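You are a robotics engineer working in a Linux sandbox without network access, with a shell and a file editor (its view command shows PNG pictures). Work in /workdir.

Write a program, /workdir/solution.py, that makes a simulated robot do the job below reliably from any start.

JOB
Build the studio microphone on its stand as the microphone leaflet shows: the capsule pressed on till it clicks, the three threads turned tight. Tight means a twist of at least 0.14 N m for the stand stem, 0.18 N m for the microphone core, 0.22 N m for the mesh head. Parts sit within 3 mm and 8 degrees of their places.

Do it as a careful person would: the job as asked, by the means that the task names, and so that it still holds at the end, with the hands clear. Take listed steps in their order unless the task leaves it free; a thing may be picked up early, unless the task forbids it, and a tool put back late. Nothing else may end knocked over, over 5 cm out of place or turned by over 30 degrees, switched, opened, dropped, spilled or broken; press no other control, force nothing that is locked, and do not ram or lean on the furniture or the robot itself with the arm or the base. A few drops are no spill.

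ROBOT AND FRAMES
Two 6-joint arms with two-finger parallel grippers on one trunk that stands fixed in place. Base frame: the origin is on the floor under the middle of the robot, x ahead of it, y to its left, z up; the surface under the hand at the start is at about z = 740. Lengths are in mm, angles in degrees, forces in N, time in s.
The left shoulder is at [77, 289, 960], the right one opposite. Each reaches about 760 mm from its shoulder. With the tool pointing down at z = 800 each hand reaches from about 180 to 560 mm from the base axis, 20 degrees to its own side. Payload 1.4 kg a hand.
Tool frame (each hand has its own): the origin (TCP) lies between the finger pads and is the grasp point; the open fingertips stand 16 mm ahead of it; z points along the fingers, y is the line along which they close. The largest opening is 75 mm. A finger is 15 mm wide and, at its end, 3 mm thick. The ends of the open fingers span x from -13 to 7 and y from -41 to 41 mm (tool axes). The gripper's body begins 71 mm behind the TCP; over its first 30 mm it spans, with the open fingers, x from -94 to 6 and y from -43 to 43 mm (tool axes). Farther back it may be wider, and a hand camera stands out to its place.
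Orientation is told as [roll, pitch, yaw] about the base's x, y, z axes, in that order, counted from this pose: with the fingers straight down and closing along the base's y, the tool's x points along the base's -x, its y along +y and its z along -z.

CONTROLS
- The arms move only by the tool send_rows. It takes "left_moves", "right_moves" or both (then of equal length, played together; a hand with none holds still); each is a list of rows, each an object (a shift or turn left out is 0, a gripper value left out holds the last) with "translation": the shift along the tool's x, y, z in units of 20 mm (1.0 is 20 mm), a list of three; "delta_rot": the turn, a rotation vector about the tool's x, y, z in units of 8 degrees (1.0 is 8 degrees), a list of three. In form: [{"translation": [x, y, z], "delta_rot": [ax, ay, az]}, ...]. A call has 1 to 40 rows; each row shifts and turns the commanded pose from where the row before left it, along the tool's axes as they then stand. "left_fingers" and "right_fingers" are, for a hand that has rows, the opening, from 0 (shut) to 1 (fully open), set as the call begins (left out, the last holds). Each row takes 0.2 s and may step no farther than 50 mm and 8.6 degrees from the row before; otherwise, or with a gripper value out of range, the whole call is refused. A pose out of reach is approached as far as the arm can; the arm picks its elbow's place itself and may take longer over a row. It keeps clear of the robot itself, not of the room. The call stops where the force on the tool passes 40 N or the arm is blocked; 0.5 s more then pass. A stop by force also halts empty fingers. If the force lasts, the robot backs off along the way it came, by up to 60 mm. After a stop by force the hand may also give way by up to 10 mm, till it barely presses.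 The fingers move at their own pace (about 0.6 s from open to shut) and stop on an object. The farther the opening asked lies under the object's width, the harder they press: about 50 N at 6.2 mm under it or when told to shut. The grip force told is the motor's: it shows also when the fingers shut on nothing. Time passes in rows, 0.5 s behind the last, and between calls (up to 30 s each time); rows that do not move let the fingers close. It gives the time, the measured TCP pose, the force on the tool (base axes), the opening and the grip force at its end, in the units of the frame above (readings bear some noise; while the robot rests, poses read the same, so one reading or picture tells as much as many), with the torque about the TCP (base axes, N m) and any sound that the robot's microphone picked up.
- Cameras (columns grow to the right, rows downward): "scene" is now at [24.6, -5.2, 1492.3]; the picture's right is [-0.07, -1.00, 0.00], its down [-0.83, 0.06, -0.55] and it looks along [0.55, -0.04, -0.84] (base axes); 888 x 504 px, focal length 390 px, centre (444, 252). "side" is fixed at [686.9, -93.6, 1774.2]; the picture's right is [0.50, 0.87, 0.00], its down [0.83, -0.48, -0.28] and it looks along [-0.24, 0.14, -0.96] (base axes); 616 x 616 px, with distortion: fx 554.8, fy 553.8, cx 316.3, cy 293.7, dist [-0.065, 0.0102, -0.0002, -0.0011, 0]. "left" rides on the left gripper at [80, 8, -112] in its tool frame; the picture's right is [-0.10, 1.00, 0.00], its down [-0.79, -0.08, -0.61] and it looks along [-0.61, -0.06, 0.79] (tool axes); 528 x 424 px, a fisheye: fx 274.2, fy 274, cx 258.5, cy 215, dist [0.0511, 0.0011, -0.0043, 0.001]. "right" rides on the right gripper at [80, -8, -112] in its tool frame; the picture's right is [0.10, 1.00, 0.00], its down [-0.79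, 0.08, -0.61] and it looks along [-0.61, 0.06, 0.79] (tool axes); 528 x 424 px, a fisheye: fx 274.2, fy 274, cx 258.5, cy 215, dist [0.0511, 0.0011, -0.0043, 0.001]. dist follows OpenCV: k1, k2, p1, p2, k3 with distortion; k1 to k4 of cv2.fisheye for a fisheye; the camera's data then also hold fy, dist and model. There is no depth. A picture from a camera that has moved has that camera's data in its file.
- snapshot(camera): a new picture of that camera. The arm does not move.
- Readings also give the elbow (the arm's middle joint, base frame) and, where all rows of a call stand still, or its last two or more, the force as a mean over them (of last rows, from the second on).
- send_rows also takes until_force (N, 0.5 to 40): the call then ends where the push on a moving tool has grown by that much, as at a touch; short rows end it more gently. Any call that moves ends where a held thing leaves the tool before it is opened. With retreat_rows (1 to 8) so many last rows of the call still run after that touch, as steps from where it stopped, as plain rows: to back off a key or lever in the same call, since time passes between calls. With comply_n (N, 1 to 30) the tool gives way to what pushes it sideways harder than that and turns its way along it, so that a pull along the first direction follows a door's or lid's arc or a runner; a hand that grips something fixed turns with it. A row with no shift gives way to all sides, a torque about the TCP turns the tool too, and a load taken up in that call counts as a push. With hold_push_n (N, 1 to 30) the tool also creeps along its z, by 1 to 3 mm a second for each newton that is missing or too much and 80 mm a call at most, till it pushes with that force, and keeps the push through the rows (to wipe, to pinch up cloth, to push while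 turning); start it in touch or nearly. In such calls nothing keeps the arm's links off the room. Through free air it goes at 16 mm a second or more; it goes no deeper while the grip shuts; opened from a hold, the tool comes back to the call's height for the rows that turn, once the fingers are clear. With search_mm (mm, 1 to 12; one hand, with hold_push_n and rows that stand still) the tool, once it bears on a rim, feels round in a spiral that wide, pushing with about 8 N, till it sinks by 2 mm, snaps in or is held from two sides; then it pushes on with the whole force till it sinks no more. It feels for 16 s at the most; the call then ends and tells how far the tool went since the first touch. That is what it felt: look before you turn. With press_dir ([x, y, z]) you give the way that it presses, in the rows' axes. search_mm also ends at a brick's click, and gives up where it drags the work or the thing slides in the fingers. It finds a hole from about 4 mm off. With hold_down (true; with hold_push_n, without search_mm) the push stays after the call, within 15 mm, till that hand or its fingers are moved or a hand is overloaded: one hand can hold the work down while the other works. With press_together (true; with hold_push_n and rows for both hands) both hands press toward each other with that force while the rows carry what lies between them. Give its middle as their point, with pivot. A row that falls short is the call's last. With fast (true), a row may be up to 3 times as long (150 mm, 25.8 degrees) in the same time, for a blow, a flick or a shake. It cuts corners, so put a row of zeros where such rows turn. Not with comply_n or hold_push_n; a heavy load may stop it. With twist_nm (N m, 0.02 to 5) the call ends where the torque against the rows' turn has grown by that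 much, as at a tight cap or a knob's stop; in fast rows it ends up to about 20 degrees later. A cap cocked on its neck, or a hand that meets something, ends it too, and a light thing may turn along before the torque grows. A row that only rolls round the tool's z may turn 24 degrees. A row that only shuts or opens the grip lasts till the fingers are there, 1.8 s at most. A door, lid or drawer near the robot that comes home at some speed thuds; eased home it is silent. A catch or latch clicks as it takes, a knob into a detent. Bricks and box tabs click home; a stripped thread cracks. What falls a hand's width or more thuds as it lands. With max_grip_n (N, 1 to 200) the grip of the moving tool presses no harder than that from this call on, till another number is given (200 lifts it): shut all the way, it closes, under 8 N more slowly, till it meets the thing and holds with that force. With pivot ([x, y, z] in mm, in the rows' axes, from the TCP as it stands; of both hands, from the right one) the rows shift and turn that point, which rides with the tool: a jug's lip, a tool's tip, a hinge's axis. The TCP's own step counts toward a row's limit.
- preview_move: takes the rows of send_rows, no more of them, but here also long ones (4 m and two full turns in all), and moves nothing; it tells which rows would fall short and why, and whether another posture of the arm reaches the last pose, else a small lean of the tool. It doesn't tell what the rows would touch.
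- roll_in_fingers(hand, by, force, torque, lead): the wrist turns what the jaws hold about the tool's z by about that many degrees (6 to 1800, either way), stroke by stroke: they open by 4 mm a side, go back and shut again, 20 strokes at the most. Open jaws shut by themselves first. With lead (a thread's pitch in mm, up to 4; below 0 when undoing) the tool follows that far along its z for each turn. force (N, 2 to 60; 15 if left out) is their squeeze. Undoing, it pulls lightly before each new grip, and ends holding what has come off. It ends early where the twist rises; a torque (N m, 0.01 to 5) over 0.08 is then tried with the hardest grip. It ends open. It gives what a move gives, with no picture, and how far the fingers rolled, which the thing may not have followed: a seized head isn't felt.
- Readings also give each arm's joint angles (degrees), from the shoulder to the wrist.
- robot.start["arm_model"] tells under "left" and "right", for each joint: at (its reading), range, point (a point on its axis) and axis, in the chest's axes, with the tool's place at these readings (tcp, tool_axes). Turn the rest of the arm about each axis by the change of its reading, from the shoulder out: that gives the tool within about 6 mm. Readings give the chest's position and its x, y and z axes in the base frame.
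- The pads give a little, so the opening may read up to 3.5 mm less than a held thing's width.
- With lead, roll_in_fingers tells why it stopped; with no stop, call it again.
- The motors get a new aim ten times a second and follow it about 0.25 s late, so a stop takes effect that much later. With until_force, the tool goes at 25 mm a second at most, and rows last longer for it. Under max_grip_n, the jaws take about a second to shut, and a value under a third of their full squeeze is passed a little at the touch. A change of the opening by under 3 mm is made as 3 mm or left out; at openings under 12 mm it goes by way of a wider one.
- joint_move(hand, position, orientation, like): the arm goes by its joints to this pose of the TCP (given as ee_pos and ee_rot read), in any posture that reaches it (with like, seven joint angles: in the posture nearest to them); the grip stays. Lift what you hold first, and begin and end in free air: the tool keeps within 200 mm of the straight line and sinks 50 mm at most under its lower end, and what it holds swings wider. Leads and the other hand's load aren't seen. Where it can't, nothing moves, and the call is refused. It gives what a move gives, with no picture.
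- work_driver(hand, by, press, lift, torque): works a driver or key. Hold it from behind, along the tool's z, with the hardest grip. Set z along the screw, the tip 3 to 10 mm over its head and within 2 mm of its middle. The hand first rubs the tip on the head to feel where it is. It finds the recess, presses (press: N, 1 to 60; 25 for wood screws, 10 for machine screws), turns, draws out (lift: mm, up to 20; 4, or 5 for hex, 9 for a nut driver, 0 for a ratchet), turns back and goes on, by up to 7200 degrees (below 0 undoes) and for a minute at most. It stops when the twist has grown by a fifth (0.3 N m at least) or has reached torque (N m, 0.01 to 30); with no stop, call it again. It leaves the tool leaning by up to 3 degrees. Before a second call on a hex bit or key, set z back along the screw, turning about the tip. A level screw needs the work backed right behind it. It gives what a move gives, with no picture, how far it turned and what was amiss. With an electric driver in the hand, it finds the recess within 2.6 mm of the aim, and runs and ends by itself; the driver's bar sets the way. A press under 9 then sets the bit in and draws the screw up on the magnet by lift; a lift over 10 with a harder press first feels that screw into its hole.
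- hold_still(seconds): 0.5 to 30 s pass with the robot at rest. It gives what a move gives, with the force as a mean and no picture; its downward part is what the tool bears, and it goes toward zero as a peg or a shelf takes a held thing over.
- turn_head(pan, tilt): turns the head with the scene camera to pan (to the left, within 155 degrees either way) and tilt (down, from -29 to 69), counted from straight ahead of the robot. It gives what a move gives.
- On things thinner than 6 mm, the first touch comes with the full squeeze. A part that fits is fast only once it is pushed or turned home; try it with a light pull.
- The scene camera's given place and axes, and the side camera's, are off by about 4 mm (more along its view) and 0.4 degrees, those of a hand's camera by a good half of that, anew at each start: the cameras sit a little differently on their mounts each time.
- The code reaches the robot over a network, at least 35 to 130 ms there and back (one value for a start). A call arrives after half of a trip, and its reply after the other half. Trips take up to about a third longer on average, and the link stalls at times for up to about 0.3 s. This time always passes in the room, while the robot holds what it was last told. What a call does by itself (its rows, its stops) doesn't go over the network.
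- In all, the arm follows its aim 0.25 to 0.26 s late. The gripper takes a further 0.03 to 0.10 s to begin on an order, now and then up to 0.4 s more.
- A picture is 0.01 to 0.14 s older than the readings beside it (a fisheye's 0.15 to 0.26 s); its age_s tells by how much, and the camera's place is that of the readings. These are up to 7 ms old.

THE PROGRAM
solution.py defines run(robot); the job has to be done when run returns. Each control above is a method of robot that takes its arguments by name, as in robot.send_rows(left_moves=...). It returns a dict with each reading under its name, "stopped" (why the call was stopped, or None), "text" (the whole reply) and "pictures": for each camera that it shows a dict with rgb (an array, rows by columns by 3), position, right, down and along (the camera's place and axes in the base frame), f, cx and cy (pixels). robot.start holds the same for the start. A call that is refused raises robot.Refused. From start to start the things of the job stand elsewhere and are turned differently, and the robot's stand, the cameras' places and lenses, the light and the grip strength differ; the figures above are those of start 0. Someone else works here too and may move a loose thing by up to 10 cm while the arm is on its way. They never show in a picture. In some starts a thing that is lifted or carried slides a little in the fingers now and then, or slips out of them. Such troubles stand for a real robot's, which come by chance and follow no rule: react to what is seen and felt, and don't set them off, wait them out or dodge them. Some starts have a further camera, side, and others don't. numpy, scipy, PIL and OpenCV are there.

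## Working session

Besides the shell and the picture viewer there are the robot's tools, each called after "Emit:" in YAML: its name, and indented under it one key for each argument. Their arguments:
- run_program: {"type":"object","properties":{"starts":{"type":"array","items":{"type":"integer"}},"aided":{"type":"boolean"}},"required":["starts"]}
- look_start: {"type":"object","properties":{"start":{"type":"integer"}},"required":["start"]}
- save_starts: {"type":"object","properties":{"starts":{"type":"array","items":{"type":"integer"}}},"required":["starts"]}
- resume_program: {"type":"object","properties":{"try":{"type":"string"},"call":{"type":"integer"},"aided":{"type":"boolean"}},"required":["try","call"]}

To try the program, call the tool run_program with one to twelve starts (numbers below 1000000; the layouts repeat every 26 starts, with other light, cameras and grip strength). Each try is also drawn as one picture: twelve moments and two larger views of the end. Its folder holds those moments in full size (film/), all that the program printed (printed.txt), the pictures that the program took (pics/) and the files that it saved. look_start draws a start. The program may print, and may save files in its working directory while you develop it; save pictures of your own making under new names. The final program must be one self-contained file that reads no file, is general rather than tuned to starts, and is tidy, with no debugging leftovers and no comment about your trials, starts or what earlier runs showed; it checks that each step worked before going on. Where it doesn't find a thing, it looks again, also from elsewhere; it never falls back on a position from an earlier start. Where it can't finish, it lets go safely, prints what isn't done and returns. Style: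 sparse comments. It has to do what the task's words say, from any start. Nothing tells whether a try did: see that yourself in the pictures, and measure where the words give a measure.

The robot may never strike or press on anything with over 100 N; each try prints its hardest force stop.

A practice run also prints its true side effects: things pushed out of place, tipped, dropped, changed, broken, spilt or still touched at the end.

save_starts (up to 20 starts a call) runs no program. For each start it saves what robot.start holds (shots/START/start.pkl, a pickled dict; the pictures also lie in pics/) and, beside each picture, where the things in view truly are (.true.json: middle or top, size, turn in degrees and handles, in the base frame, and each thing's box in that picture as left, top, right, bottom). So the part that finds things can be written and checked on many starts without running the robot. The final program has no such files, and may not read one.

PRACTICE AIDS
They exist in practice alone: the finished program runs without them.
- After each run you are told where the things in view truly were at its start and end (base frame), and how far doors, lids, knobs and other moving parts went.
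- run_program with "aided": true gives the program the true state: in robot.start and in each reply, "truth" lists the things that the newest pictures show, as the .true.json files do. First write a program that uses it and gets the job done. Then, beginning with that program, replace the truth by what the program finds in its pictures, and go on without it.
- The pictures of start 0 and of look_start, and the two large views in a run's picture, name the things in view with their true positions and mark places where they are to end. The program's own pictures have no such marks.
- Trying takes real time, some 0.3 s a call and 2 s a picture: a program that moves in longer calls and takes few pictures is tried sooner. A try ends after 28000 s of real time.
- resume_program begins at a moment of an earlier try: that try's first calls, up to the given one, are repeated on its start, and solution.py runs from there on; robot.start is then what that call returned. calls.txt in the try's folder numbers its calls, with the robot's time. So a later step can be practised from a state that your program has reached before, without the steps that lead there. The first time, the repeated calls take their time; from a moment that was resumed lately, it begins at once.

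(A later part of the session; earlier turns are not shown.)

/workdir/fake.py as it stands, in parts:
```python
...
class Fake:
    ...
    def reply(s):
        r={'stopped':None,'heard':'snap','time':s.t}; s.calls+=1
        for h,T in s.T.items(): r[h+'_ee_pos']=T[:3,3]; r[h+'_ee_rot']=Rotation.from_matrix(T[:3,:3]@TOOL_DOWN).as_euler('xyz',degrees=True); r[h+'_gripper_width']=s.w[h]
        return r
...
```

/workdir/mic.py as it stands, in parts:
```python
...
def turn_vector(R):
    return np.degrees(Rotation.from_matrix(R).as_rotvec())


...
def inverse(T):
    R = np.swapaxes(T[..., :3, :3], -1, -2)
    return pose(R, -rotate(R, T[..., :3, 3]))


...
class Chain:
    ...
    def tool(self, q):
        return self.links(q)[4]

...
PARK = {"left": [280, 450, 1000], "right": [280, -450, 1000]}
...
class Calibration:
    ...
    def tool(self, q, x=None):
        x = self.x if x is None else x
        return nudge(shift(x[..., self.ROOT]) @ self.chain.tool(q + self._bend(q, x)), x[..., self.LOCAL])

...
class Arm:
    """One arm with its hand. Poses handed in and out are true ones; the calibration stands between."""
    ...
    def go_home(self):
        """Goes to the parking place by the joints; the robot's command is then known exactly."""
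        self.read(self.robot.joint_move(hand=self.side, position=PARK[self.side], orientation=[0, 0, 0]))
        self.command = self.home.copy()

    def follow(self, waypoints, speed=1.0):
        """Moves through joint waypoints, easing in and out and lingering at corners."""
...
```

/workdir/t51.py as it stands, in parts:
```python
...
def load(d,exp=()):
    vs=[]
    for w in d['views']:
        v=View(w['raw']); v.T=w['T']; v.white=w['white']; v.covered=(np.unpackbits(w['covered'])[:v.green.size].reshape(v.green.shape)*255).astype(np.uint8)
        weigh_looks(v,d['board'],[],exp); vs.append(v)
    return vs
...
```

Emit:
run_program:
  starts: [36]
  aided: true

```text
start 36: the program ran to its end; ended at 29 s after 16 calls; force stops 2, the hardest at 40 N; side effects: none; picture: runs/055_start36/film.png
truly, at the start (base frame, mm): rubber damper middle [395.0, 61.0, 757.0], turned -161.0 degrees; microphone sleeve middle [466.0, 83.0, 776.0], turned -153.0 degrees; trim ring middle [419.0, -200.0, 756.0], turned 91.0 degrees; pop shield middle [592.0, -360.0, 852.0], turned -90.0 degrees; stand stem middle [616.0, 61.0, 764.0], turned -77.0 degrees; microphone core middle [383.0, -14.0, 770.0], turned 118.0 degrees; microphone capsule middle [521.0, -270.0, 762.0], turned 12.0 degrees; mesh head middle [637.0, -296.0, 775.0], turned 79.0 degrees; microphone stand base middle [530.0, -120.0, 768.0], turned -90.0 degrees; microphone work board middle [520.0, -120.0, 754.0], turned -90.0 degrees; yellow block middle [565.0, 608.0, 752.0], turned -86.0 degrees; folded orange t-shirt middle [513.0, -560.0, 771.0], turned -89.0 degrees; folded orange t-shirt middle [523.0, -556.0, 750.0], turned -91.0 degrees
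truly, at the end (base frame, mm): rubber damper middle [395.0, 61.0, 757.0], turned -161.0 degrees; microphone sleeve middle [466.0, 83.0, 776.0], turned -153.0 degrees; trim ring middle [419.0, -200.0, 756.0], turned 91.0 degrees; pop shield middle [592.0, -360.0, 852.0], turned -90.0 degrees; stand stem middle [616.0, 61.0, 764.0], turned -77.0 degrees; microphone core middle [383.0, -14.0, 770.0], turned 118.0 degrees; microphone capsule middle [521.0, -270.0, 762.0], turned 12.0 degrees; mesh head middle [637.0, -296.0, 775.0], turned 79.0 degrees; microphone stand base middle [530.0, -120.0, 768.0], turned -90.0 degrees; microphone work board middle [520.0, -120.0, 754.0], turned -90.0 degrees; yellow block middle [565.0, 608.0, 752.0], turned -86.0 degrees
0.2 -0.5  0.4 -0.4 -0.1  0.1] tool [ 1.2 -1.3  2.9] F [-2.5 -1.2 -0.5] []
[ 20.  50. -45.  -6.   5. 104.] read-cmd [-0.1 -0.1  0.7 -3.1 -0.1 -0. ] tool [10.3  2.8 -1.3] F [2.  0.6 0.9] []
[ 20.  50. -45.  -4.   5. 104.] read-cmd [-0.1  0.  -0.4 -5.1 -0.1  0.1] tool [22.2  7.   3.7] F [-4.6 -1.2 -2. ] []
[ 20.   50.  -45.   -2.5   5.  104. ] read-cmd [-0.1 -0.2  0.1 -6.5 -0.   0.2] tool [26.2  8.5  2.6] F [-5.3 -1.9 -2.5] []
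[ 20.  55. -52.  -6.   5. 104.] read-cmd [-0.1  0.   0.1 -4.9 -0.   0. ] tool [19.6  6.1  2.1] F [-7.4 -1.5 -3.2] []
[ 20.   55.  -52.   -2.5   5.  104. ] read-cmd [-0.1  0.3 -0.5 -8.1 -0.   0. ] tool [33.7 11.4  3.9] F [ 2.3  1.2 -0.7] []
[ 20.  58. -58.  -6.   5. 104.] read-cmd [ 0.   0.6 -1.2 -8.5 -0.1 -0.1] tool [36.2 13.   9.5] F [-9.6 -3.7 -4.7] []
[ 20.   58.  -58.   -2.5   2.  104. ] read-cmd [  0.    0.8  -1.5 -11.    0.2  -0. ] tool [46.3 17.7  9.1] F [ 0.  -0.3 -3.4] []
[ 20.  60. -63.  -6.   2. 104.] read-cmd [ -0.   -0.2   0.8 -10.3   0.    0. ] tool [37.3 13.5 10.3] F [-9.2 -3.8 -6.2] []
[ 20.   60.  -63.   -2.5   2.  104. ] read-cmd [  0.   -0.4   1.6 -12.    0.1   0.1] tool [42.1 15.5  7.2] F [ 4.   1.1 -0.9] []
T a move of the right hand fell short (stopped in row 5 (right hand): the force on the tool passed its limit at 40 N (the readings are from after the stop); the commanded pose is now the measured one)
[ 20.   61.  -67.   -2.5   2.  104. ] read-cmd [ -0.2   3.3   5.7 -16.    0.1   0. ] tool [ 43.9  14.4 -44.1] F [ 2.6  0.8 -0.7] []
[ 20.  50. -45. -10.   5. 104.] read-cmd [ 0.1 -1.6 -1.4  0.2 -0.2 -0.1] tool [ 4.2  2.2 21.1] F [5.6 2.3 2.5] []
time: 29.1
left_ee_pos: [280.3, 450.0, 1000.2]
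left_ee_rot: [0.4, -0.1, 0.1]
left_wrist_force: [-0.6, 0.9, -0.6]
left_mean force: [-0.28, -0.14, -0.22]
left_moment: [0.0, -0.01, 0.01]
left_gripper_width: 75.0
left_gripper_force: 0.1
left_joint angles: [-29.5, 6.8, 0.0, 92.7, 80.2, 90.3, -29.4]
left_elbow: [105.0, 325.1, 1222.0]
right_ee_pos: [546.8, -152.0, 947.7]
right_ee_rot: [-8.8, -2.7, 124.6]
right_wrist_force: [5.6, 2.3, 2.5]
right_mean force: [4.81, 1.76, 2.36]
right_moment: [-0.04, 0.0, 0.04]
right_gripper_width: 75.0
right_gripper_force: 0.1
right_joint angles: [20.1, 48.4, 0.0, 43.4, 80.3, 85.2, -103.9]
right_elbow: [264.0, -224.9, 1135.1]
right joints allow a turn about the tool's z of: [20.0, -10.0]
chest position: [-0.0, 0.0, 960.0]
chest axes: [[1.0, 0.0, 0.0], [0.0, 1.0, 0.0], [0.0, 0.0, 1.0]]
head pan, tilt: [-27.9, 62.0]
stops so far: 2, the hardest at 40 N
```

```bash
cd /workdir; head -4 runs/055_start36/printed.txt | cut -c1-300; cat runs/055_start36/calls.txt | head -20; python3 - <<'E'
import pickle
S=pickle.load(open('/workdir/shots/0/start.pkl','rb'))
print(S['arm_model']['right'])
E
```

```text
[[-148.0, 173.0], [-88.0, 118.0], [0.0, 0.0], [2.0, 175.0], [-88.0, 88.0], [2.0, 178.0], [-118.0, 118.0]]
[ 20.  30. -25. -20.   5. 104.] read-cmd [-0.3 -0.2  0.   0.1 -0.2 -0.3] tool [-0.1 -3.1  0.9] F [-2.1 -1.3 -1.2] []
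[ 20.  50. -45. -10.   5. 104.] read-cmd [-0.2 -0.5  0.4 -0.4 -0.1  0.1] tool [ 1.2 -1.3  2.9] F [-2.5 -1.2 -0.5] []
[ 20.  50. -45.  -6.   5. 104.] read-cmd [-0.1 -0.1  0.7 -3.1 -0.1 -0. ] tool [10.3  2.8 -1.3] F [2.  0.6 0.9] []
1 0.9 s joint_move
2 2.1 s joint_move
3 6.9 s send_rows
4 9.3 s send_rows
5 11.1 s send_rows
6 12.4 s send_rows
7 13.8 s send_rows
8 15.6 s send_rows
9 17.1 s send_rows
10 18.9 s send_rows
11 20.7 s send_rows
12 22.5 s send_rows
13 24.0 s send_rows
14 25.8 s send_rows
15 26.6 s hold_still
16 29.1 s send_rows
{'at': [14.87, 11.72, 0.0, 86.75, 81.44, 89.78, 14.9], 'range': [[-148.0, 173.0], [-88.0, 118.0], [0.0, 0.0], [2.0, 175.0], [-88.0, 88.0], [2.0, 178.0], [-118.0, 118.0]], 'point': [[60.0, -300.0, -40.9], [79.3, -294.8, 0.0], [79.3, -294.8, 0.0], [131.2, -281.1, 258.5], [373.9, -216.6, 281.7], [412.2, -206.5, 207.8], [374.0, -216.5, 172.4]], 'axis': [[0.0, 0.0, 1.0], [-0.2567, 0.9665, 0.0], [0.0, 0.0, 0.0], [-0.2567, 0.9665, 0.0], [-0.2567, 0.9665, 0.0], [-0.9665, -0.2567, -0.0015], [0.0005, 0.0041, -1.0]], 'slides': [False, False, False, False, False, False, False], 'tcp': [330.1, -215.9, 41.4], 'tool_axes': [[-1.0, 0.0004, -0.0005], [0.0004, 1.0, 0.0041], [0.0005, 0.0041, -1.0]]}
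```

View /workdir/runs/055_start36/film.png

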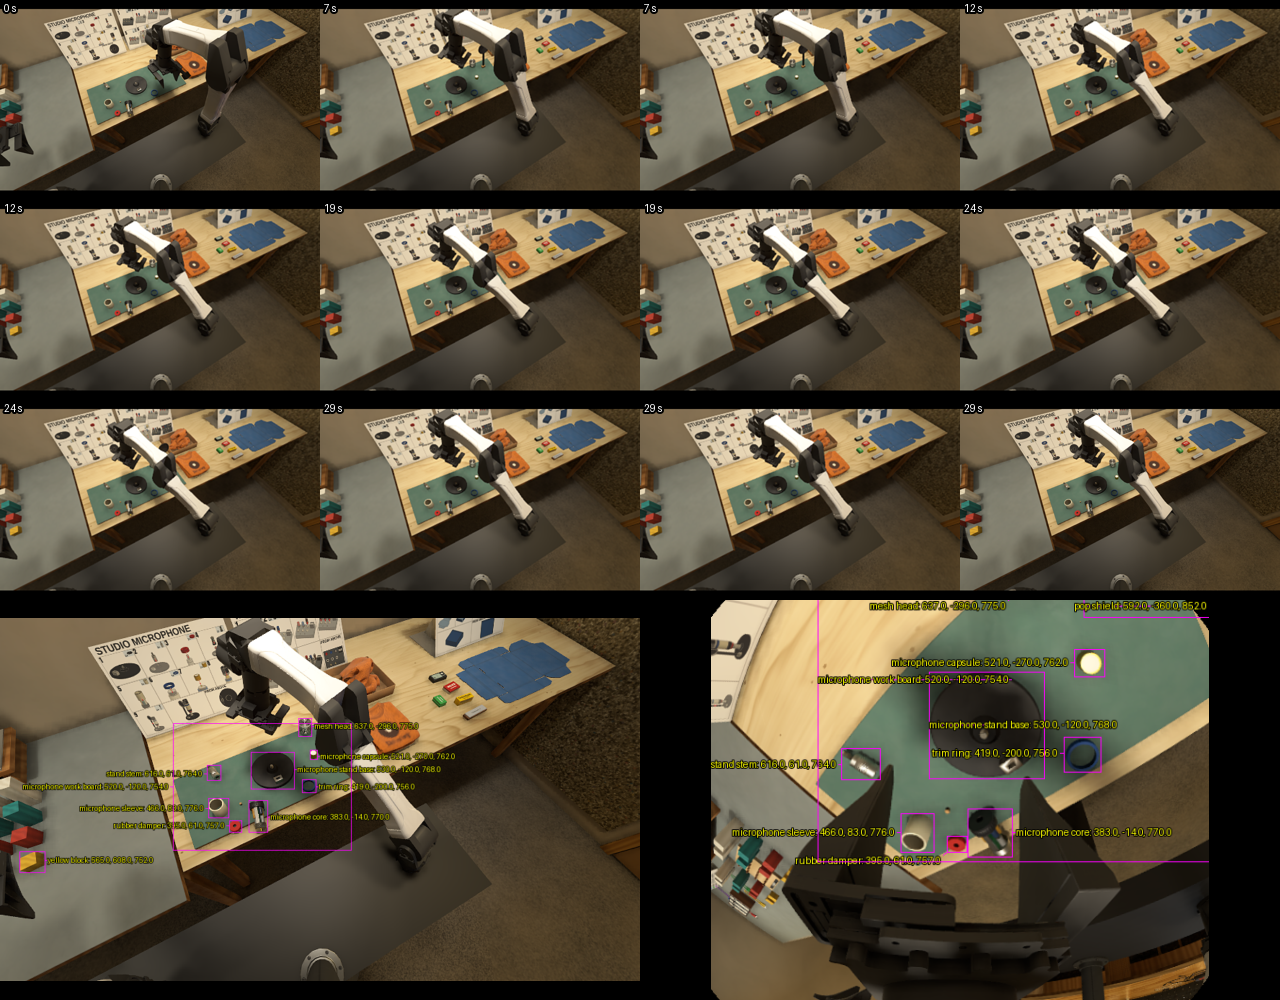

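```bash
cd /workdir; cat > exp5.py <<'E'
from dev import *
import mic
from mic import *
def run(robot):
    np.set_printoptions(precision=1,suppress=True,linewidth=200)
    pair=[]; pair+=[Arm(robot,s,pair) for s in PARK]
    for a in pair: a.go_home()
    a=pair[1]; f=open('out.txt','w')
    def P(*x): print(*x,file=f); f.flush()
    def go(q,speed=.5,pre=False):
        q=np.array(q,float)
        if pre:
            D=inverse(a.chain.tool(a.command))@a.chain.tool(q)
            r=robot.preview_move(right_moves=[{"translation": (D[:3, 3] / 20).tolist(), "delta_rot": (turn_vector(D[:3, :3]) / 8).tolist()}])
            P('  preview',r['text'][:400])
        try: a.follow([q],speed)
        except Trouble as t: P('T',t)
        P(q,'read-cmd',a.q-q,'F',np.array(a.reply['right_wrist_force']),'M',10*np.array(a.reply['right_moment']),'t',a.reply['time'],[(k,a.reply[k]) for k in a.reply if not k.startswith(('left_','right_','chest','head','time','text','pict','truth','stop'))])
    for q6 in (104,0,-100):
        go([20,30,-25,-20,5,q6],1)
        for q4 in (-20,-14,-10,-6,-3,-3,-10,-20): go([20,50,-45,q4,5,q6],pre=q4==-6)
        a.follow([a.home]); a.go_home()
    for q in ([20,30,-25,-20,5,104],[20,30,-25,-10,5,104],[20,30,-25,-6,5,104],[20,30,-25,-3,5,104],[20,30,-25,-20,5,104],[20,55,-55,-20,5,104],[20,55,-55,-15,5,104],[20,55,-55,-10,5,104],[20,55,-55,-5,5,104],[20,55,-55,-20,5,104]): go(q)
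E
```

```text
(no output)
```

Emit:
run_program:
  starts: [36]
  aided: true

```text
start 36: the program ran to its end; ended at 99 s after 48 calls; force stops 0; side effects: none; picture: runs/056_start36/film.png
truly, at the start (base frame, mm): rubber damper middle [395.0, 61.0, 757.0], turned -161.0 degrees; microphone sleeve middle [466.0, 83.0, 776.0], turned -153.0 degrees; trim ring middle [419.0, -200.0, 756.0], turned 91.0 degrees; pop shield middle [592.0, -360.0, 852.0], turned -90.0 degrees; stand stem middle [616.0, 61.0, 764.0], turned -77.0 degrees; microphone core middle [383.0, -14.0, 770.0], turned 118.0 degrees; microphone capsule middle [521.0, -270.0, 762.0], turned 12.0 degrees; mesh head middle [637.0, -296.0, 775.0], turned 79.0 degrees; microphone stand base middle [530.0, -120.0, 768.0], turned -90.0 degrees; microphone work board middle [520.0, -120.0, 754.0], turned -90.0 degrees; yellow block middle [565.0, 608.0, 752.0], turned -86.0 degrees; folded orange t-shirt middle [513.0, -560.0, 771.0], turned -89.0 degrees; folded orange t-shirt middle [523.0, -556.0, 750.0], turned -91.0 degrees
truly, at the end (base frame, mm): rubber damper middle [395.0, 61.0, 757.0], turned -161.0 degrees; microphone sleeve middle [466.0, 83.0, 776.0], turned -153.0 degrees; trim ring middle [419.0, -200.0, 756.0], turned 91.0 degrees; pop shield middle [592.0, -360.0, 852.0], turned -90.0 degrees; stand stem middle [616.0, 61.0, 764.0], turned -77.0 degrees; microphone core middle [383.0, -14.0, 770.0], turned 118.0 degrees; microphone capsule middle [521.0, -270.0, 762.0], turned 12.0 degrees; mesh head middle [637.0, -296.0, 775.0], turned 79.0 degrees; microphone stand base middle [530.0, -120.0, 768.0], turned -90.0 degrees; microphone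 work board middle [520.0, -120.0, 754.0], turned -90.0 degrees; yellow block middle [565.0, 608.0, 752.0], turned -86.0 degrees; microphone leaflet middle [980.0, 25.0, 873.0], turned -91.0 degrees
```

```bash
cd /workdir; cut -c1-330 runs/056_start36/out.txt
```

```text
[ 20.  30. -25. -20.   5. 104.] read-cmd [-0.3 -0.2  0.   0.1 -0.2 -0.3] F [-2.1 -1.3 -1.2] M [-0.1 -0.3 -0.5] t 6.9 [("right joints allow a turn about the tool's z of", [80.0, -10.0])]
[ 20.  50. -45. -20.   5. 104.] read-cmd [-0.2 -0.3 -0.2 -0.  -0.2 -0.1] F [ 0.3 -0.3  0.7] M [ 0.1  0.4 -0.4] t 9.3 [("right joints allow a turn about the tool's z of", [20.0, -10.0])]
[ 20.  50. -45. -14.   5. 104.] read-cmd [-0.1 -0.2  0.7 -0.4 -0.   0.1] F [-3.  -1.1 -0.2] M [ 0.  -0.4 -0.4] t 11.1 [("right joints allow a turn about the tool's z of", [20.0, -10.0])]
[ 20.  50. -45. -10.   5. 104.] read-cmd [-0.1 -0.2  0.3 -0.3 -0.1  0.1] F [-2.7 -0.6 -0.3] M [-0.1 -0.3  0.1] t 12.8 [("right joints allow a turn about the tool's z of", [20.0, -10.0])]
  preview every row is in reach
[ 20.  50. -45.  -6.   5. 104.] read-cmd [-0.1  0.  -0.4 -3.2 -0.   0.1] F [-1.5 -0.7 -0.2] M [ 1.5 -2.8  0.2] t 14.7 [("right joints allow a turn about the tool's z of", [10.0, -10.0])]
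[ 20.  50. -45.  -3.   5. 104.] read-cmd [-0.   0.1 -0.2 -6.1 -0.   0. ] F [-3.7 -0.5 -3.5] M [ 2.  -5.   0.2] t 16.2 [("right joints allow a turn about the tool's z of", [0.0, -10.0])]
[ 20.  50. -45.  -3.   5. 104.] read-cmd [-0.   0.1 -0.3 -6.1 -0.   0. ] F [-3.2 -0.9 -2.2] M [ 2.  -5.5  0.3] t 17.4 [("right joints allow a turn about the tool's z of", [0.0, -10.0])]
[ 20.  50. -45. -10.   5. 104.] read-cmd [ 0.   0.3 -0.7  0.2  0.  -0.1] F [ 2.1  0.2 -0.1] M [-0.6  0.4  0. ] t 19.2 [("right joints allow a turn about the tool's z of", [20.0, -10.0])]
[ 20.  50. -45. -20.   5. 104.] read-cmd [-0.  -0.   0.1  0.2 -0.1 -0.1] F [-1.9 -0.6 -1.1] M [-0.2 -0.2  0.2] t 21.2 [("right joints allow a turn about the tool's z of", [20.0, -10.0])]
[ 20.  30. -25. -20.   5.   0.] read-cmd [-0.1 -1.1  1.4 -0.6 -0.3 -0.1] F [-2.  -1.1 -1.5] M [0. 0. 0.] t 30.1 [("right joints allow a turn about the tool's z of", [120.0, -120.0])]
[ 20.  50. -45. -20.   5.   0.] read-cmd [-0.1 -1.   1.4 -1.1 -0.3 -0.1] F [-4.6 -1.2 -0.3] M [ 0.  -0.2  0.2] t 32.5 [("right joints allow a turn about the tool's z of", [120.0, -120.0])]
[ 20.  50. -45. -14.   5.   0.] read-cmd [-0.1 -0.4  1.2 -0.9  0.1  0. ] F [ 2.  -0.3 -0.5] M [-0.2 -0.1  0.1] t 34.3 [("right joints allow a turn about the tool's z of", [120.0, -120.0])]
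[ 20.  50. -45. -10.   5.   0.] read-cmd [-0.1 -0.3  1.  -0.7 -0.  -0. ] F [1.8 0.6 1.3] M [ 0.2 -0.1 -0.2] t 36.1 [("right joints allow a turn about the tool's z of", [120.0, -120.0])]
  preview every row is in reach
[ 20.  50. -45.  -6.   5.   0.] read-cmd [-0.1 -0.1  0.1 -2.9 -0.  -0. ] F [-1.9 -0.8 -1.2] M [ 0.5 -2.4  0.2] t 37.9 [("right joints allow a turn about the tool's z of", [120.0, -120.0])]
[ 20.  50. -45.  -3.   5.   0.] read-cmd [-0.  -0.3  1.  -5.9 -0.1 -0.1] F [ 1.2  1.1 -0.9] M [ 1.4 -4.4 -0.1] t 39.5 [("right joints allow a turn about the tool's z of", [120.0, -120.0])]
[ 20.  50. -45.  -3.   5.   0.] read-cmd [-0.  -0.1  0.7 -5.7 -0.1 -0.1] F [ 1.2  0.5 -1.2] M [ 1.7 -4.8 -0.2] t 40.7 [("right joints allow a turn about the tool's z of", [120.0, -120.0])]
[ 20.  50. -45. -10.   5.   0.] read-cmd [ 0.  -0.2  0.1  0.2 -0.1 -0. ] F [-3.3 -1.  -0.5] M [0.4 0.  0.2] t 42.5 [("right joints allow a turn about the tool's z of", [120.0, -120.0])]
[ 20.  50. -45. -20.   5.   0.] read-cmd [-0.1 -0.5  0.6  0.2 -0.  -0. ] F [-3.8 -1.1 -1.5] M [-0.2 -0.1 -0.1] t 44.4 [("right joints allow a turn about the tool's z of", [120.0, -120.0])]
[  20.   30.  -25.  -20.    5. -100.] read-cmd [-0.2  0.  -0.5  0.4 -0.1  0.4] F [-1.3 -0.6  0.3] M [-0.3 -0.4  0. ] t 53.3 [("right joints allow a turn about the tool's z of", [10.0, -80.0])]
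[  20.   50.  -45.  -20.    5. -100.] read-cmd [-0.2  0.4 -1.   0.3 -0.   0.3] F [-4.1 -1.8 -1. ] M [-0.1 -0.5  0.3] t 55.7 [("right joints allow a turn about the tool's z of", [10.0, -20.0])]
[  20.   50.  -45.  -14.    5. -100.] read-cmd [-0.1 -0.   0.5 -0.3 -0.1  0.1] F [-2.8 -1.6 -1. ] M [ 0.2 -0.6  0.1] t 57.5 [("right joints allow a turn about the tool's z of", [10.0, -20.0])]
[  20.   50.  -45.  -10.    5. -100.] read-cmd [-0.   0.1 -0.4  0.1 -0.1 -0. ] F [-1.3 -0.5 -0.4] M [0.4 0.2 0.1] t 59.2 [("right joints allow a turn about the tool's z of", [10.0, -20.0])]
  preview every row is in reach
[  20.   50.  -45.   -6.    5. -100.] read-cmd [-0.   0.2  0.1 -3.  -0.1 -0.1] F [-2.5 -0.4 -1.2] M [ 0.9 -2.8  0.2] t 61.1 [("right joints allow a turn about the tool's z of", [10.0, -10.0])]
[  20.   50.  -45.   -3.    5. -100.] read-cmd [-0.  -0.3  1.2 -5.8 -0.1 -0.2] F [ 1.1  1.1 -1.2] M [ 1.7 -4.2  0.5] t 62.7 [("right joints allow a turn about the tool's z of", [10.0, 0.0])]
[  20.   50.  -45.   -3.    5. -100.] read-cmd [-0.  -0.3  1.2 -5.8 -0.1 -0.2] F [ 2.6  0.1 -1.2] M [ 1.6 -4.   0.4] t 63.8 [("right joints allow a turn about the tool's z of", [10.0, 0.0])]
[  20.   50.  -45.  -10.    5. -100.] read-cmd [-0.  -0.  -0.   0.  -0.2 -0.1] F [-8.2 -2.4 -2.3] M [ 0.1 -0.1 -0.4] t 65.6 [("right joints allow a turn about the tool's z of", [10.0, -20.0])]
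[  20.   50.  -45.  -20.    5. -100.] read-cmd [-0.1 -0.1  0.4  0.  -0.1  0.2] F [-3.5 -1.8 -1.4] M [0.2 0.4 0. ] t 67.6 [("right joints allow a turn about the tool's z of", [10.0, -20.0])]
[ 20.  30. -25. -20.   5. 104.] read-cmd [-0.  -0.1 -0.3  0.5 -0.2 -0.5] F [-3.1 -1.  -1.4] M [-0.1 -0.3 -0.3] t 80.9 [("right joints allow a turn about the tool's z of", [80.0, -10.0])]
[ 20.  30. -25. -10.   5. 104.] read-cmd [-0.   0.   0.   0.  -0.1  0. ] F [5.4 1.7 2.6] M [0.  0.4 0.3] t 82.9 [("right joints allow a turn about the tool's z of", [50.0, -10.0])]
[ 20.  30. -25.  -6.   5. 104.] read-cmd [-0.2 -0.  -0.4 -0.2 -0.   0.1] F [4.7 1.6 1.2] M [-0.1 -0.1  0. ] t 84.7 [("right joints allow a turn about the tool's z of", [30.0, -10.0])]
[ 20.  30. -25.  -3.   5. 104.] read-cmd [-0.2  0.1 -0.2 -2.7  0.   0.1] F [0.9 0.8 0. ] M [ 0.4 -1.9 -0.3] t 86.2 [("right joints allow a turn about the tool's z of", [10.0, -10.0])]
[ 20.  30. -25. -20.   5. 104.] read-cmd [-0.3  0.1 -0.1  0.2 -0.   0.1] F [6.6 2.3 2.6] M [-0.3  0.5 -0.2] t 88.6 [("right joints allow a turn about the tool's z of", [80.0, -10.0])]
[ 20.  55. -55. -20.   5. 104.] read-cmd [-0.1 -0.3  1.1 -0.5  0.  -0.1] F [-6.9 -2.6 -3.2] M [ 0.3 -0.1  0.5] t 91.4 [("right joints allow a turn about the tool's z of", [10.0, -10.0])]
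[ 20.  55. -55. -15.   5. 104.] read-cmd [-0.2 -0.2  0.3 -0.3  0.1  0.1] F [-5.5 -2.2 -1.3] M [-0.1 -0.1 -0.1] t 93.1 [("right joints allow a turn about the tool's z of", [10.0, -10.0])]
[ 20.  55. -55. -10.   5. 104.] read-cmd [-0.1  0.1 -0.2 -2.1 -0.  -0.1] F [-4.6 -2.1 -1.7] M [ 1.1 -2.6 -0.4] t 94.9 [("right joints allow a turn about the tool's z of", [10.0, -10.0])]
[ 20.  55. -55.  -5.   5. 104.] read-cmd [-0.1 -0.   0.1 -6.6  0.   0. ] F [ 0.6  0.5 -0.7] M [ 2.  -5.9  0.2] t 96.7 [("right joints allow a turn about the tool's z of", [0.0, -10.0])]
[ 20.  55. -55. -20.   5. 104.] read-cmd [-0.   0.4 -0.6  0.8 -0.2  0.1] F [ 0.1  0.4 -0.5] M [ 0.   0.3 -0.3] t 99.1 [("right joints allow a turn about the tool's z of", [10.0, -10.0])]
```

```bash
cd /workdir; cat > exp5.py <<'E'
from dev import *
import mic
from mic import *
def run(robot):
    np.set_printoptions(precision=1,suppress=True,linewidth=200)
    pair=[]; pair+=[Arm(robot,s,pair) for s in PARK]
    for a in pair: a.go_home()
    f=open('out.txt','w')
    def P(*x): print(*x,file=f); f.flush()
    for a,q1 in zip(pair,(-10,35)):
        out=[]
        for q2,q3 in ((10,0),(10,-25),(30,-25),(45,-25),(30,-45),(50,-45),(35,-55),(55,-55)):
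            try:
                a.follow([np.array([q1,q2,q3,-22,0,0.])]); a.follow([np.array([q1,q2,q3,-2.2,0,0.])],.5)
            except Trouble as t: P('T',t)
            out.append(a.q[3])
        P(a.side,np.array(out))
        a.follow([np.array([q1,20,-20,-20,0,0.]),a.home]); a.go_home()
E
```

```text
(no output)
```

Emit:
run_program:
  starts: [36,48,51,28]
  aided: true

```text
start 36: the program ran to its end; ended at 95 s after 38 calls; force stops 0; side effects: none; picture: runs/057_start36/film.png
truly, at the start (base frame, mm): rubber damper middle [395.0, 61.0, 757.0], turned -161.0 degrees; microphone sleeve middle [466.0, 83.0, 776.0], turned -153.0 degrees; trim ring middle [419.0, -200.0, 756.0], turned 91.0 degrees; pop shield middle [592.0, -360.0, 852.0], turned -90.0 degrees; stand stem middle [616.0, 61.0, 764.0], turned -77.0 degrees; microphone core middle [383.0, -14.0, 770.0], turned 118.0 degrees; microphone capsule middle [521.0, -270.0, 762.0], turned 12.0 degrees; mesh head middle [637.0, -296.0, 775.0], turned 79.0 degrees; microphone stand base middle [530.0, -120.0, 768.0], turned -90.0 degrees; microphone work board middle [520.0, -120.0, 754.0], turned -90.0 degrees; yellow block middle [565.0, 608.0, 752.0], turned -86.0 degrees; folded orange t-shirt middle [513.0, -560.0, 771.0], turned -89.0 degrees; folded orange t-shirt middle [523.0, -556.0, 750.0], turned -91.0 degrees
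truly, at the end (base frame, mm): rubber damper middle [395.0, 61.0, 757.0], turned -161.0 degrees; microphone sleeve middle [466.0, 83.0, 776.0], turned -153.0 degrees; trim ring middle [419.0, -200.0, 756.0], turned 91.0 degrees; pop shield middle [592.0, -360.0, 852.0], turned -90.0 degrees; stand stem middle [616.0, 61.0, 764.0], turned -77.0 degrees; microphone core middle [383.0, -14.0, 770.0], turned 118.0 degrees; microphone capsule middle [521.0, -270.0, 762.0], turned 12.0 degrees; mesh head middle [637.0, -296.0, 775.0], turned 79.0 degrees; folded orange t-shirt middle [513.0, -560.0, 771.0], turned -89.0 degrees; folded orange t-shirt middle [523.0, -556.0, 750.0], turned -91.0 degrees; yellow block middle [565.0, 608.0, 752.0], turned -86.0 degrees

start 48: the program ran to its end; ended at 95 s after 38 calls; force stops 0; side effects: none; picture: runs/057_start48/film.png
truly, at the start (base frame, mm): rubber damper middle [412.0, 244.0, 755.0], turned 64.0 degrees; microphone sleeve middle [410.0, 81.0, 776.0], turned -123.0 degrees; trim ring middle [380.0, -335.0, 756.0], turned -124.0 degrees; pop shield middle [542.0, -310.0, 852.0], turned -90.0 degrees; stand stem middle [344.0, -111.0, 764.0], turned -48.0 degrees; microphone core middle [508.0, 264.0, 766.0], turned 30.0 degrees; microphone capsule middle [480.0, -190.0, 762.0], turned 60.0 degrees; mesh head middle [641.0, -99.0, 763.0], turned 112.0 degrees; microphone stand base middle [480.0, -70.0, 768.0], turned -90.0 degrees; microphone work board middle [470.0, -70.0, 754.0], turned -90.0 degrees; folded orange t-shirt middle [463.0, -510.0, 771.0], turned -89.0 degrees; folded orange t-shirt middle [473.0, -506.0, 750.0], turned -91.0 degrees
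truly, at the end (base frame, mm): rubber damper middle [412.0, 244.0, 755.0], turned 64.0 degrees; microphone sleeve middle [410.0, 81.0, 776.0], turned -123.0 degrees; trim ring middle [380.0, -335.0, 756.0], turned -124.0 degrees; pop shield middle [542.0, -310.0, 852.0], turned -90.0 degrees; stand stem middle [344.0, -111.0, 764.0], turned -48.0 degrees; microphone core middle [508.0, 264.0, 766.0], turned 30.0 degrees; microphone capsule middle [480.0, -190.0, 762.0], turned 60.0 degrees; mesh head middle [641.0, -99.0, 763.0], turned 112.0 degrees; folded orange t-shirt middle [463.0, -510.0, 771.0], turned -89.0 degrees; folded orange t-shirt middle [473.0, -506.0, 750.0], turned -91.0 degrees; yellow block middle [515.0, 658.0, 752.0], turned -86.0 degrees; red block middle [593.0, 658.0, 765.0], turned -95.0 degrees

start 51: the program ran to its end; ended at 97 s after 38 calls; force stops 0; side effects: none; picture: runs/057_start51/film.png
truly, at the start (base frame, mm): rubber damper middle [290.0, 226.0, 757.0], turned -67.0 degrees; microphone sleeve middle [602.0, 244.0, 761.0], turned -94.0 degrees; trim ring middle [278.0, -54.0, 754.0], turned 60.0 degrees; pop shield middle [492.0, -210.0, 852.0], turned -90.0 degrees; stand stem middle [387.0, 320.0, 764.0], turned -16.0 degrees; microphone core middle [503.0, 325.0, 771.0], turned 33.0 degrees; microphone capsule middle [575.0, -10.0, 750.0], turned -56.0 degrees; mesh head middle [521.0, -121.0, 775.0], turned 50.0 degrees; folded orange t-shirt middle [413.0, -410.0, 771.0], turned -89.0 degrees; folded orange t-shirt middle [423.0, -405.0, 750.0], turned -91.0 degrees; microphone stand base middle [430.0, 30.0, 768.0], turned -90.0 degrees; microphone work board middle [420.0, 30.0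, 754.0], turned -90.0 degrees; earplug case middle [430.0, -695.0, 749.0], turned -2.0 degrees; orange t-shirt middle [665.0, -455.0, 778.0], its own corners (two of the hem, then the upper outer ends) [[653.0, -474.0, 745.0], [663.0, -423.0, 746.0], [636.0, -367.0, 745.0], [727.0, -505.0, 745.0]], the middle of its top edge [658.0, -430.0, 813.0], 18% lying open; card tray middle [665.0, -445.0, 762.0], turned -90.0 degrees
truly, at the end (base frame, mm): rubber damper middle [290.0, 226.0, 757.0], turned -67.0 degrees; microphone sleeve middle [602.0, 244.0, 761.0], turned -94.0 degrees; trim ring middle [278.0, -54.0, 754.0], turned 60.0 degrees; pop shield middle [492.0, -210.0, 852.0], turned -90.0 degrees; stand stem middle [387.0, 320.0, 764.0], turned -16.0 degrees; microphone core middle [503.0, 325.0, 771.0], turned 33.0 degrees; microphone capsule middle [575.0, -10.0, 750.0], turned -56.0 degrees; mesh head middle [521.0, -121.0, 775.0], turned 50.0 degrees; folded orange t-shirt middle [413.0, -410.0, 771.0], turned -89.0 degrees; folded orange t-shirt middle [423.0, -405.0, 750.0], turned -91.0 degrees; earplug case middle [430.0, -695.0, 749.0], turned -2.0 degrees; yellow block middle [465.0, 758.0, 752.0], turned -86.0 degrees; orange t-shirt middle [665.0, -455.0, 778.0], its own corners (two of the hem, then the upper outer ends) [[653.0, -474.0, 745.0], [663.0, -423.0, 746.0], [636.0, -367.0, 745.0], [727.0, -505.0, 745.0]], the middle of its top edge [658.0, -430.0, 813.0], 18% lying open

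start 28: the program ran to its end; ended at 95 s after 38 calls; force stops 0; side effects: none; picture: runs/057_start28/film.png
truly, at the start (base frame, mm): rubber damper middle [277.0, 265.0, 753.0], turned -80.0 degrees; microphone sleeve middle [502.0, 330.0, 776.0], turned -23.0 degrees; trim ring middle [289.0, -205.0, 756.0], turned 144.0 degrees; pop shield middle [492.0, -210.0, 852.0], turned -90.0 degrees; stand stem middle [309.0, 363.0, 752.0], turned 116.0 degrees; microphone core middle [400.0, 325.0, 770.0], turned -153.0 degrees; microphone capsule middle [472.0, 147.0, 762.0], turned 98.0 degrees; mesh head middle [511.0, -129.0, 775.0], turned 101.0 degrees; microphone stand base middle [430.0, 30.0, 768.0], turned -90.0 degrees; microphone work board middle [420.0, 30.0, 754.0], turned -90.0 degrees
truly, at the end (base frame, mm): rubber damper middle [277.0, 265.0, 753.0], turned -80.0 degrees; microphone sleeve middle [502.0, 330.0, 776.0], turned -23.0 degrees; trim ring middle [289.0, -205.0, 756.0], turned 144.0 degrees; pop shield middle [492.0, -210.0, 852.0], turned -90.0 degrees; stand stem middle [309.0, 363.0, 752.0], turned 116.0 degrees; microphone core middle [400.0, 325.0, 770.0], turned -153.0 degrees; microphone capsule middle [472.0, 147.0, 762.0], turned 98.0 degrees; mesh head middle [511.0, -129.0, 775.0], turned 101.0 degrees; folded orange t-shirt middle [413.0, -410.0, 771.0], turned -89.0 degrees; folded orange t-shirt middle [423.0, -405.0, 750.0], turned -91.0 degrees; earplug case middle [430.0, -695.0, 749.0], turned -2.0 degrees; yellow block middle [465.0, 758.0, 752.0], turned -86.0 degrees; orange t-shirt middle [665.0, -455.0, 778.0], its own corners (two of the hem, then the upper outer ends) [[653.0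, -474.0, 745.0], [663.0, -423.0, 746.0], [636.0, -367.0, 745.0], [727.0, -505.0, 745.0]], the middle of its top edge [658.0, -430.0, 813.0], 18% lying open
```

```bash
cd /workdir; for d in runs/057*; do echo $d; cut -c1-330 $d/out.txt; done
```

```text
runs/057_start28
left [-2.9 -2.8 -2.7 -2.6 -2.7 -2.7 -2.7 -2.3]
right [-2.7 -2.4 -2.4 -2.6 -2.6 -2.6 -2.  -2.9]
runs/057_start36
left [-2.6 -2.9 -3.5 -4.1 -4.4 -5.5 -5.7 -7.1]
right [ -3.6  -4.2  -5.4  -6.4  -6.6  -8.4  -8.4 -10.7]
runs/057_start48
left [-2.5 -2.6 -3.  -3.7 -3.8 -4.9 -5.  -6.6]
right [-2.6 -2.7 -3.2 -3.9 -4.2 -5.  -5.6 -6.4]
runs/057_start51
left [-2.5 -2.7 -3.2 -4.1 -4.4 -5.3 -5.4 -6.9]
right [-2.8 -3.4 -4.2 -5.  -5.4 -6.5 -6.7 -8.1]
```

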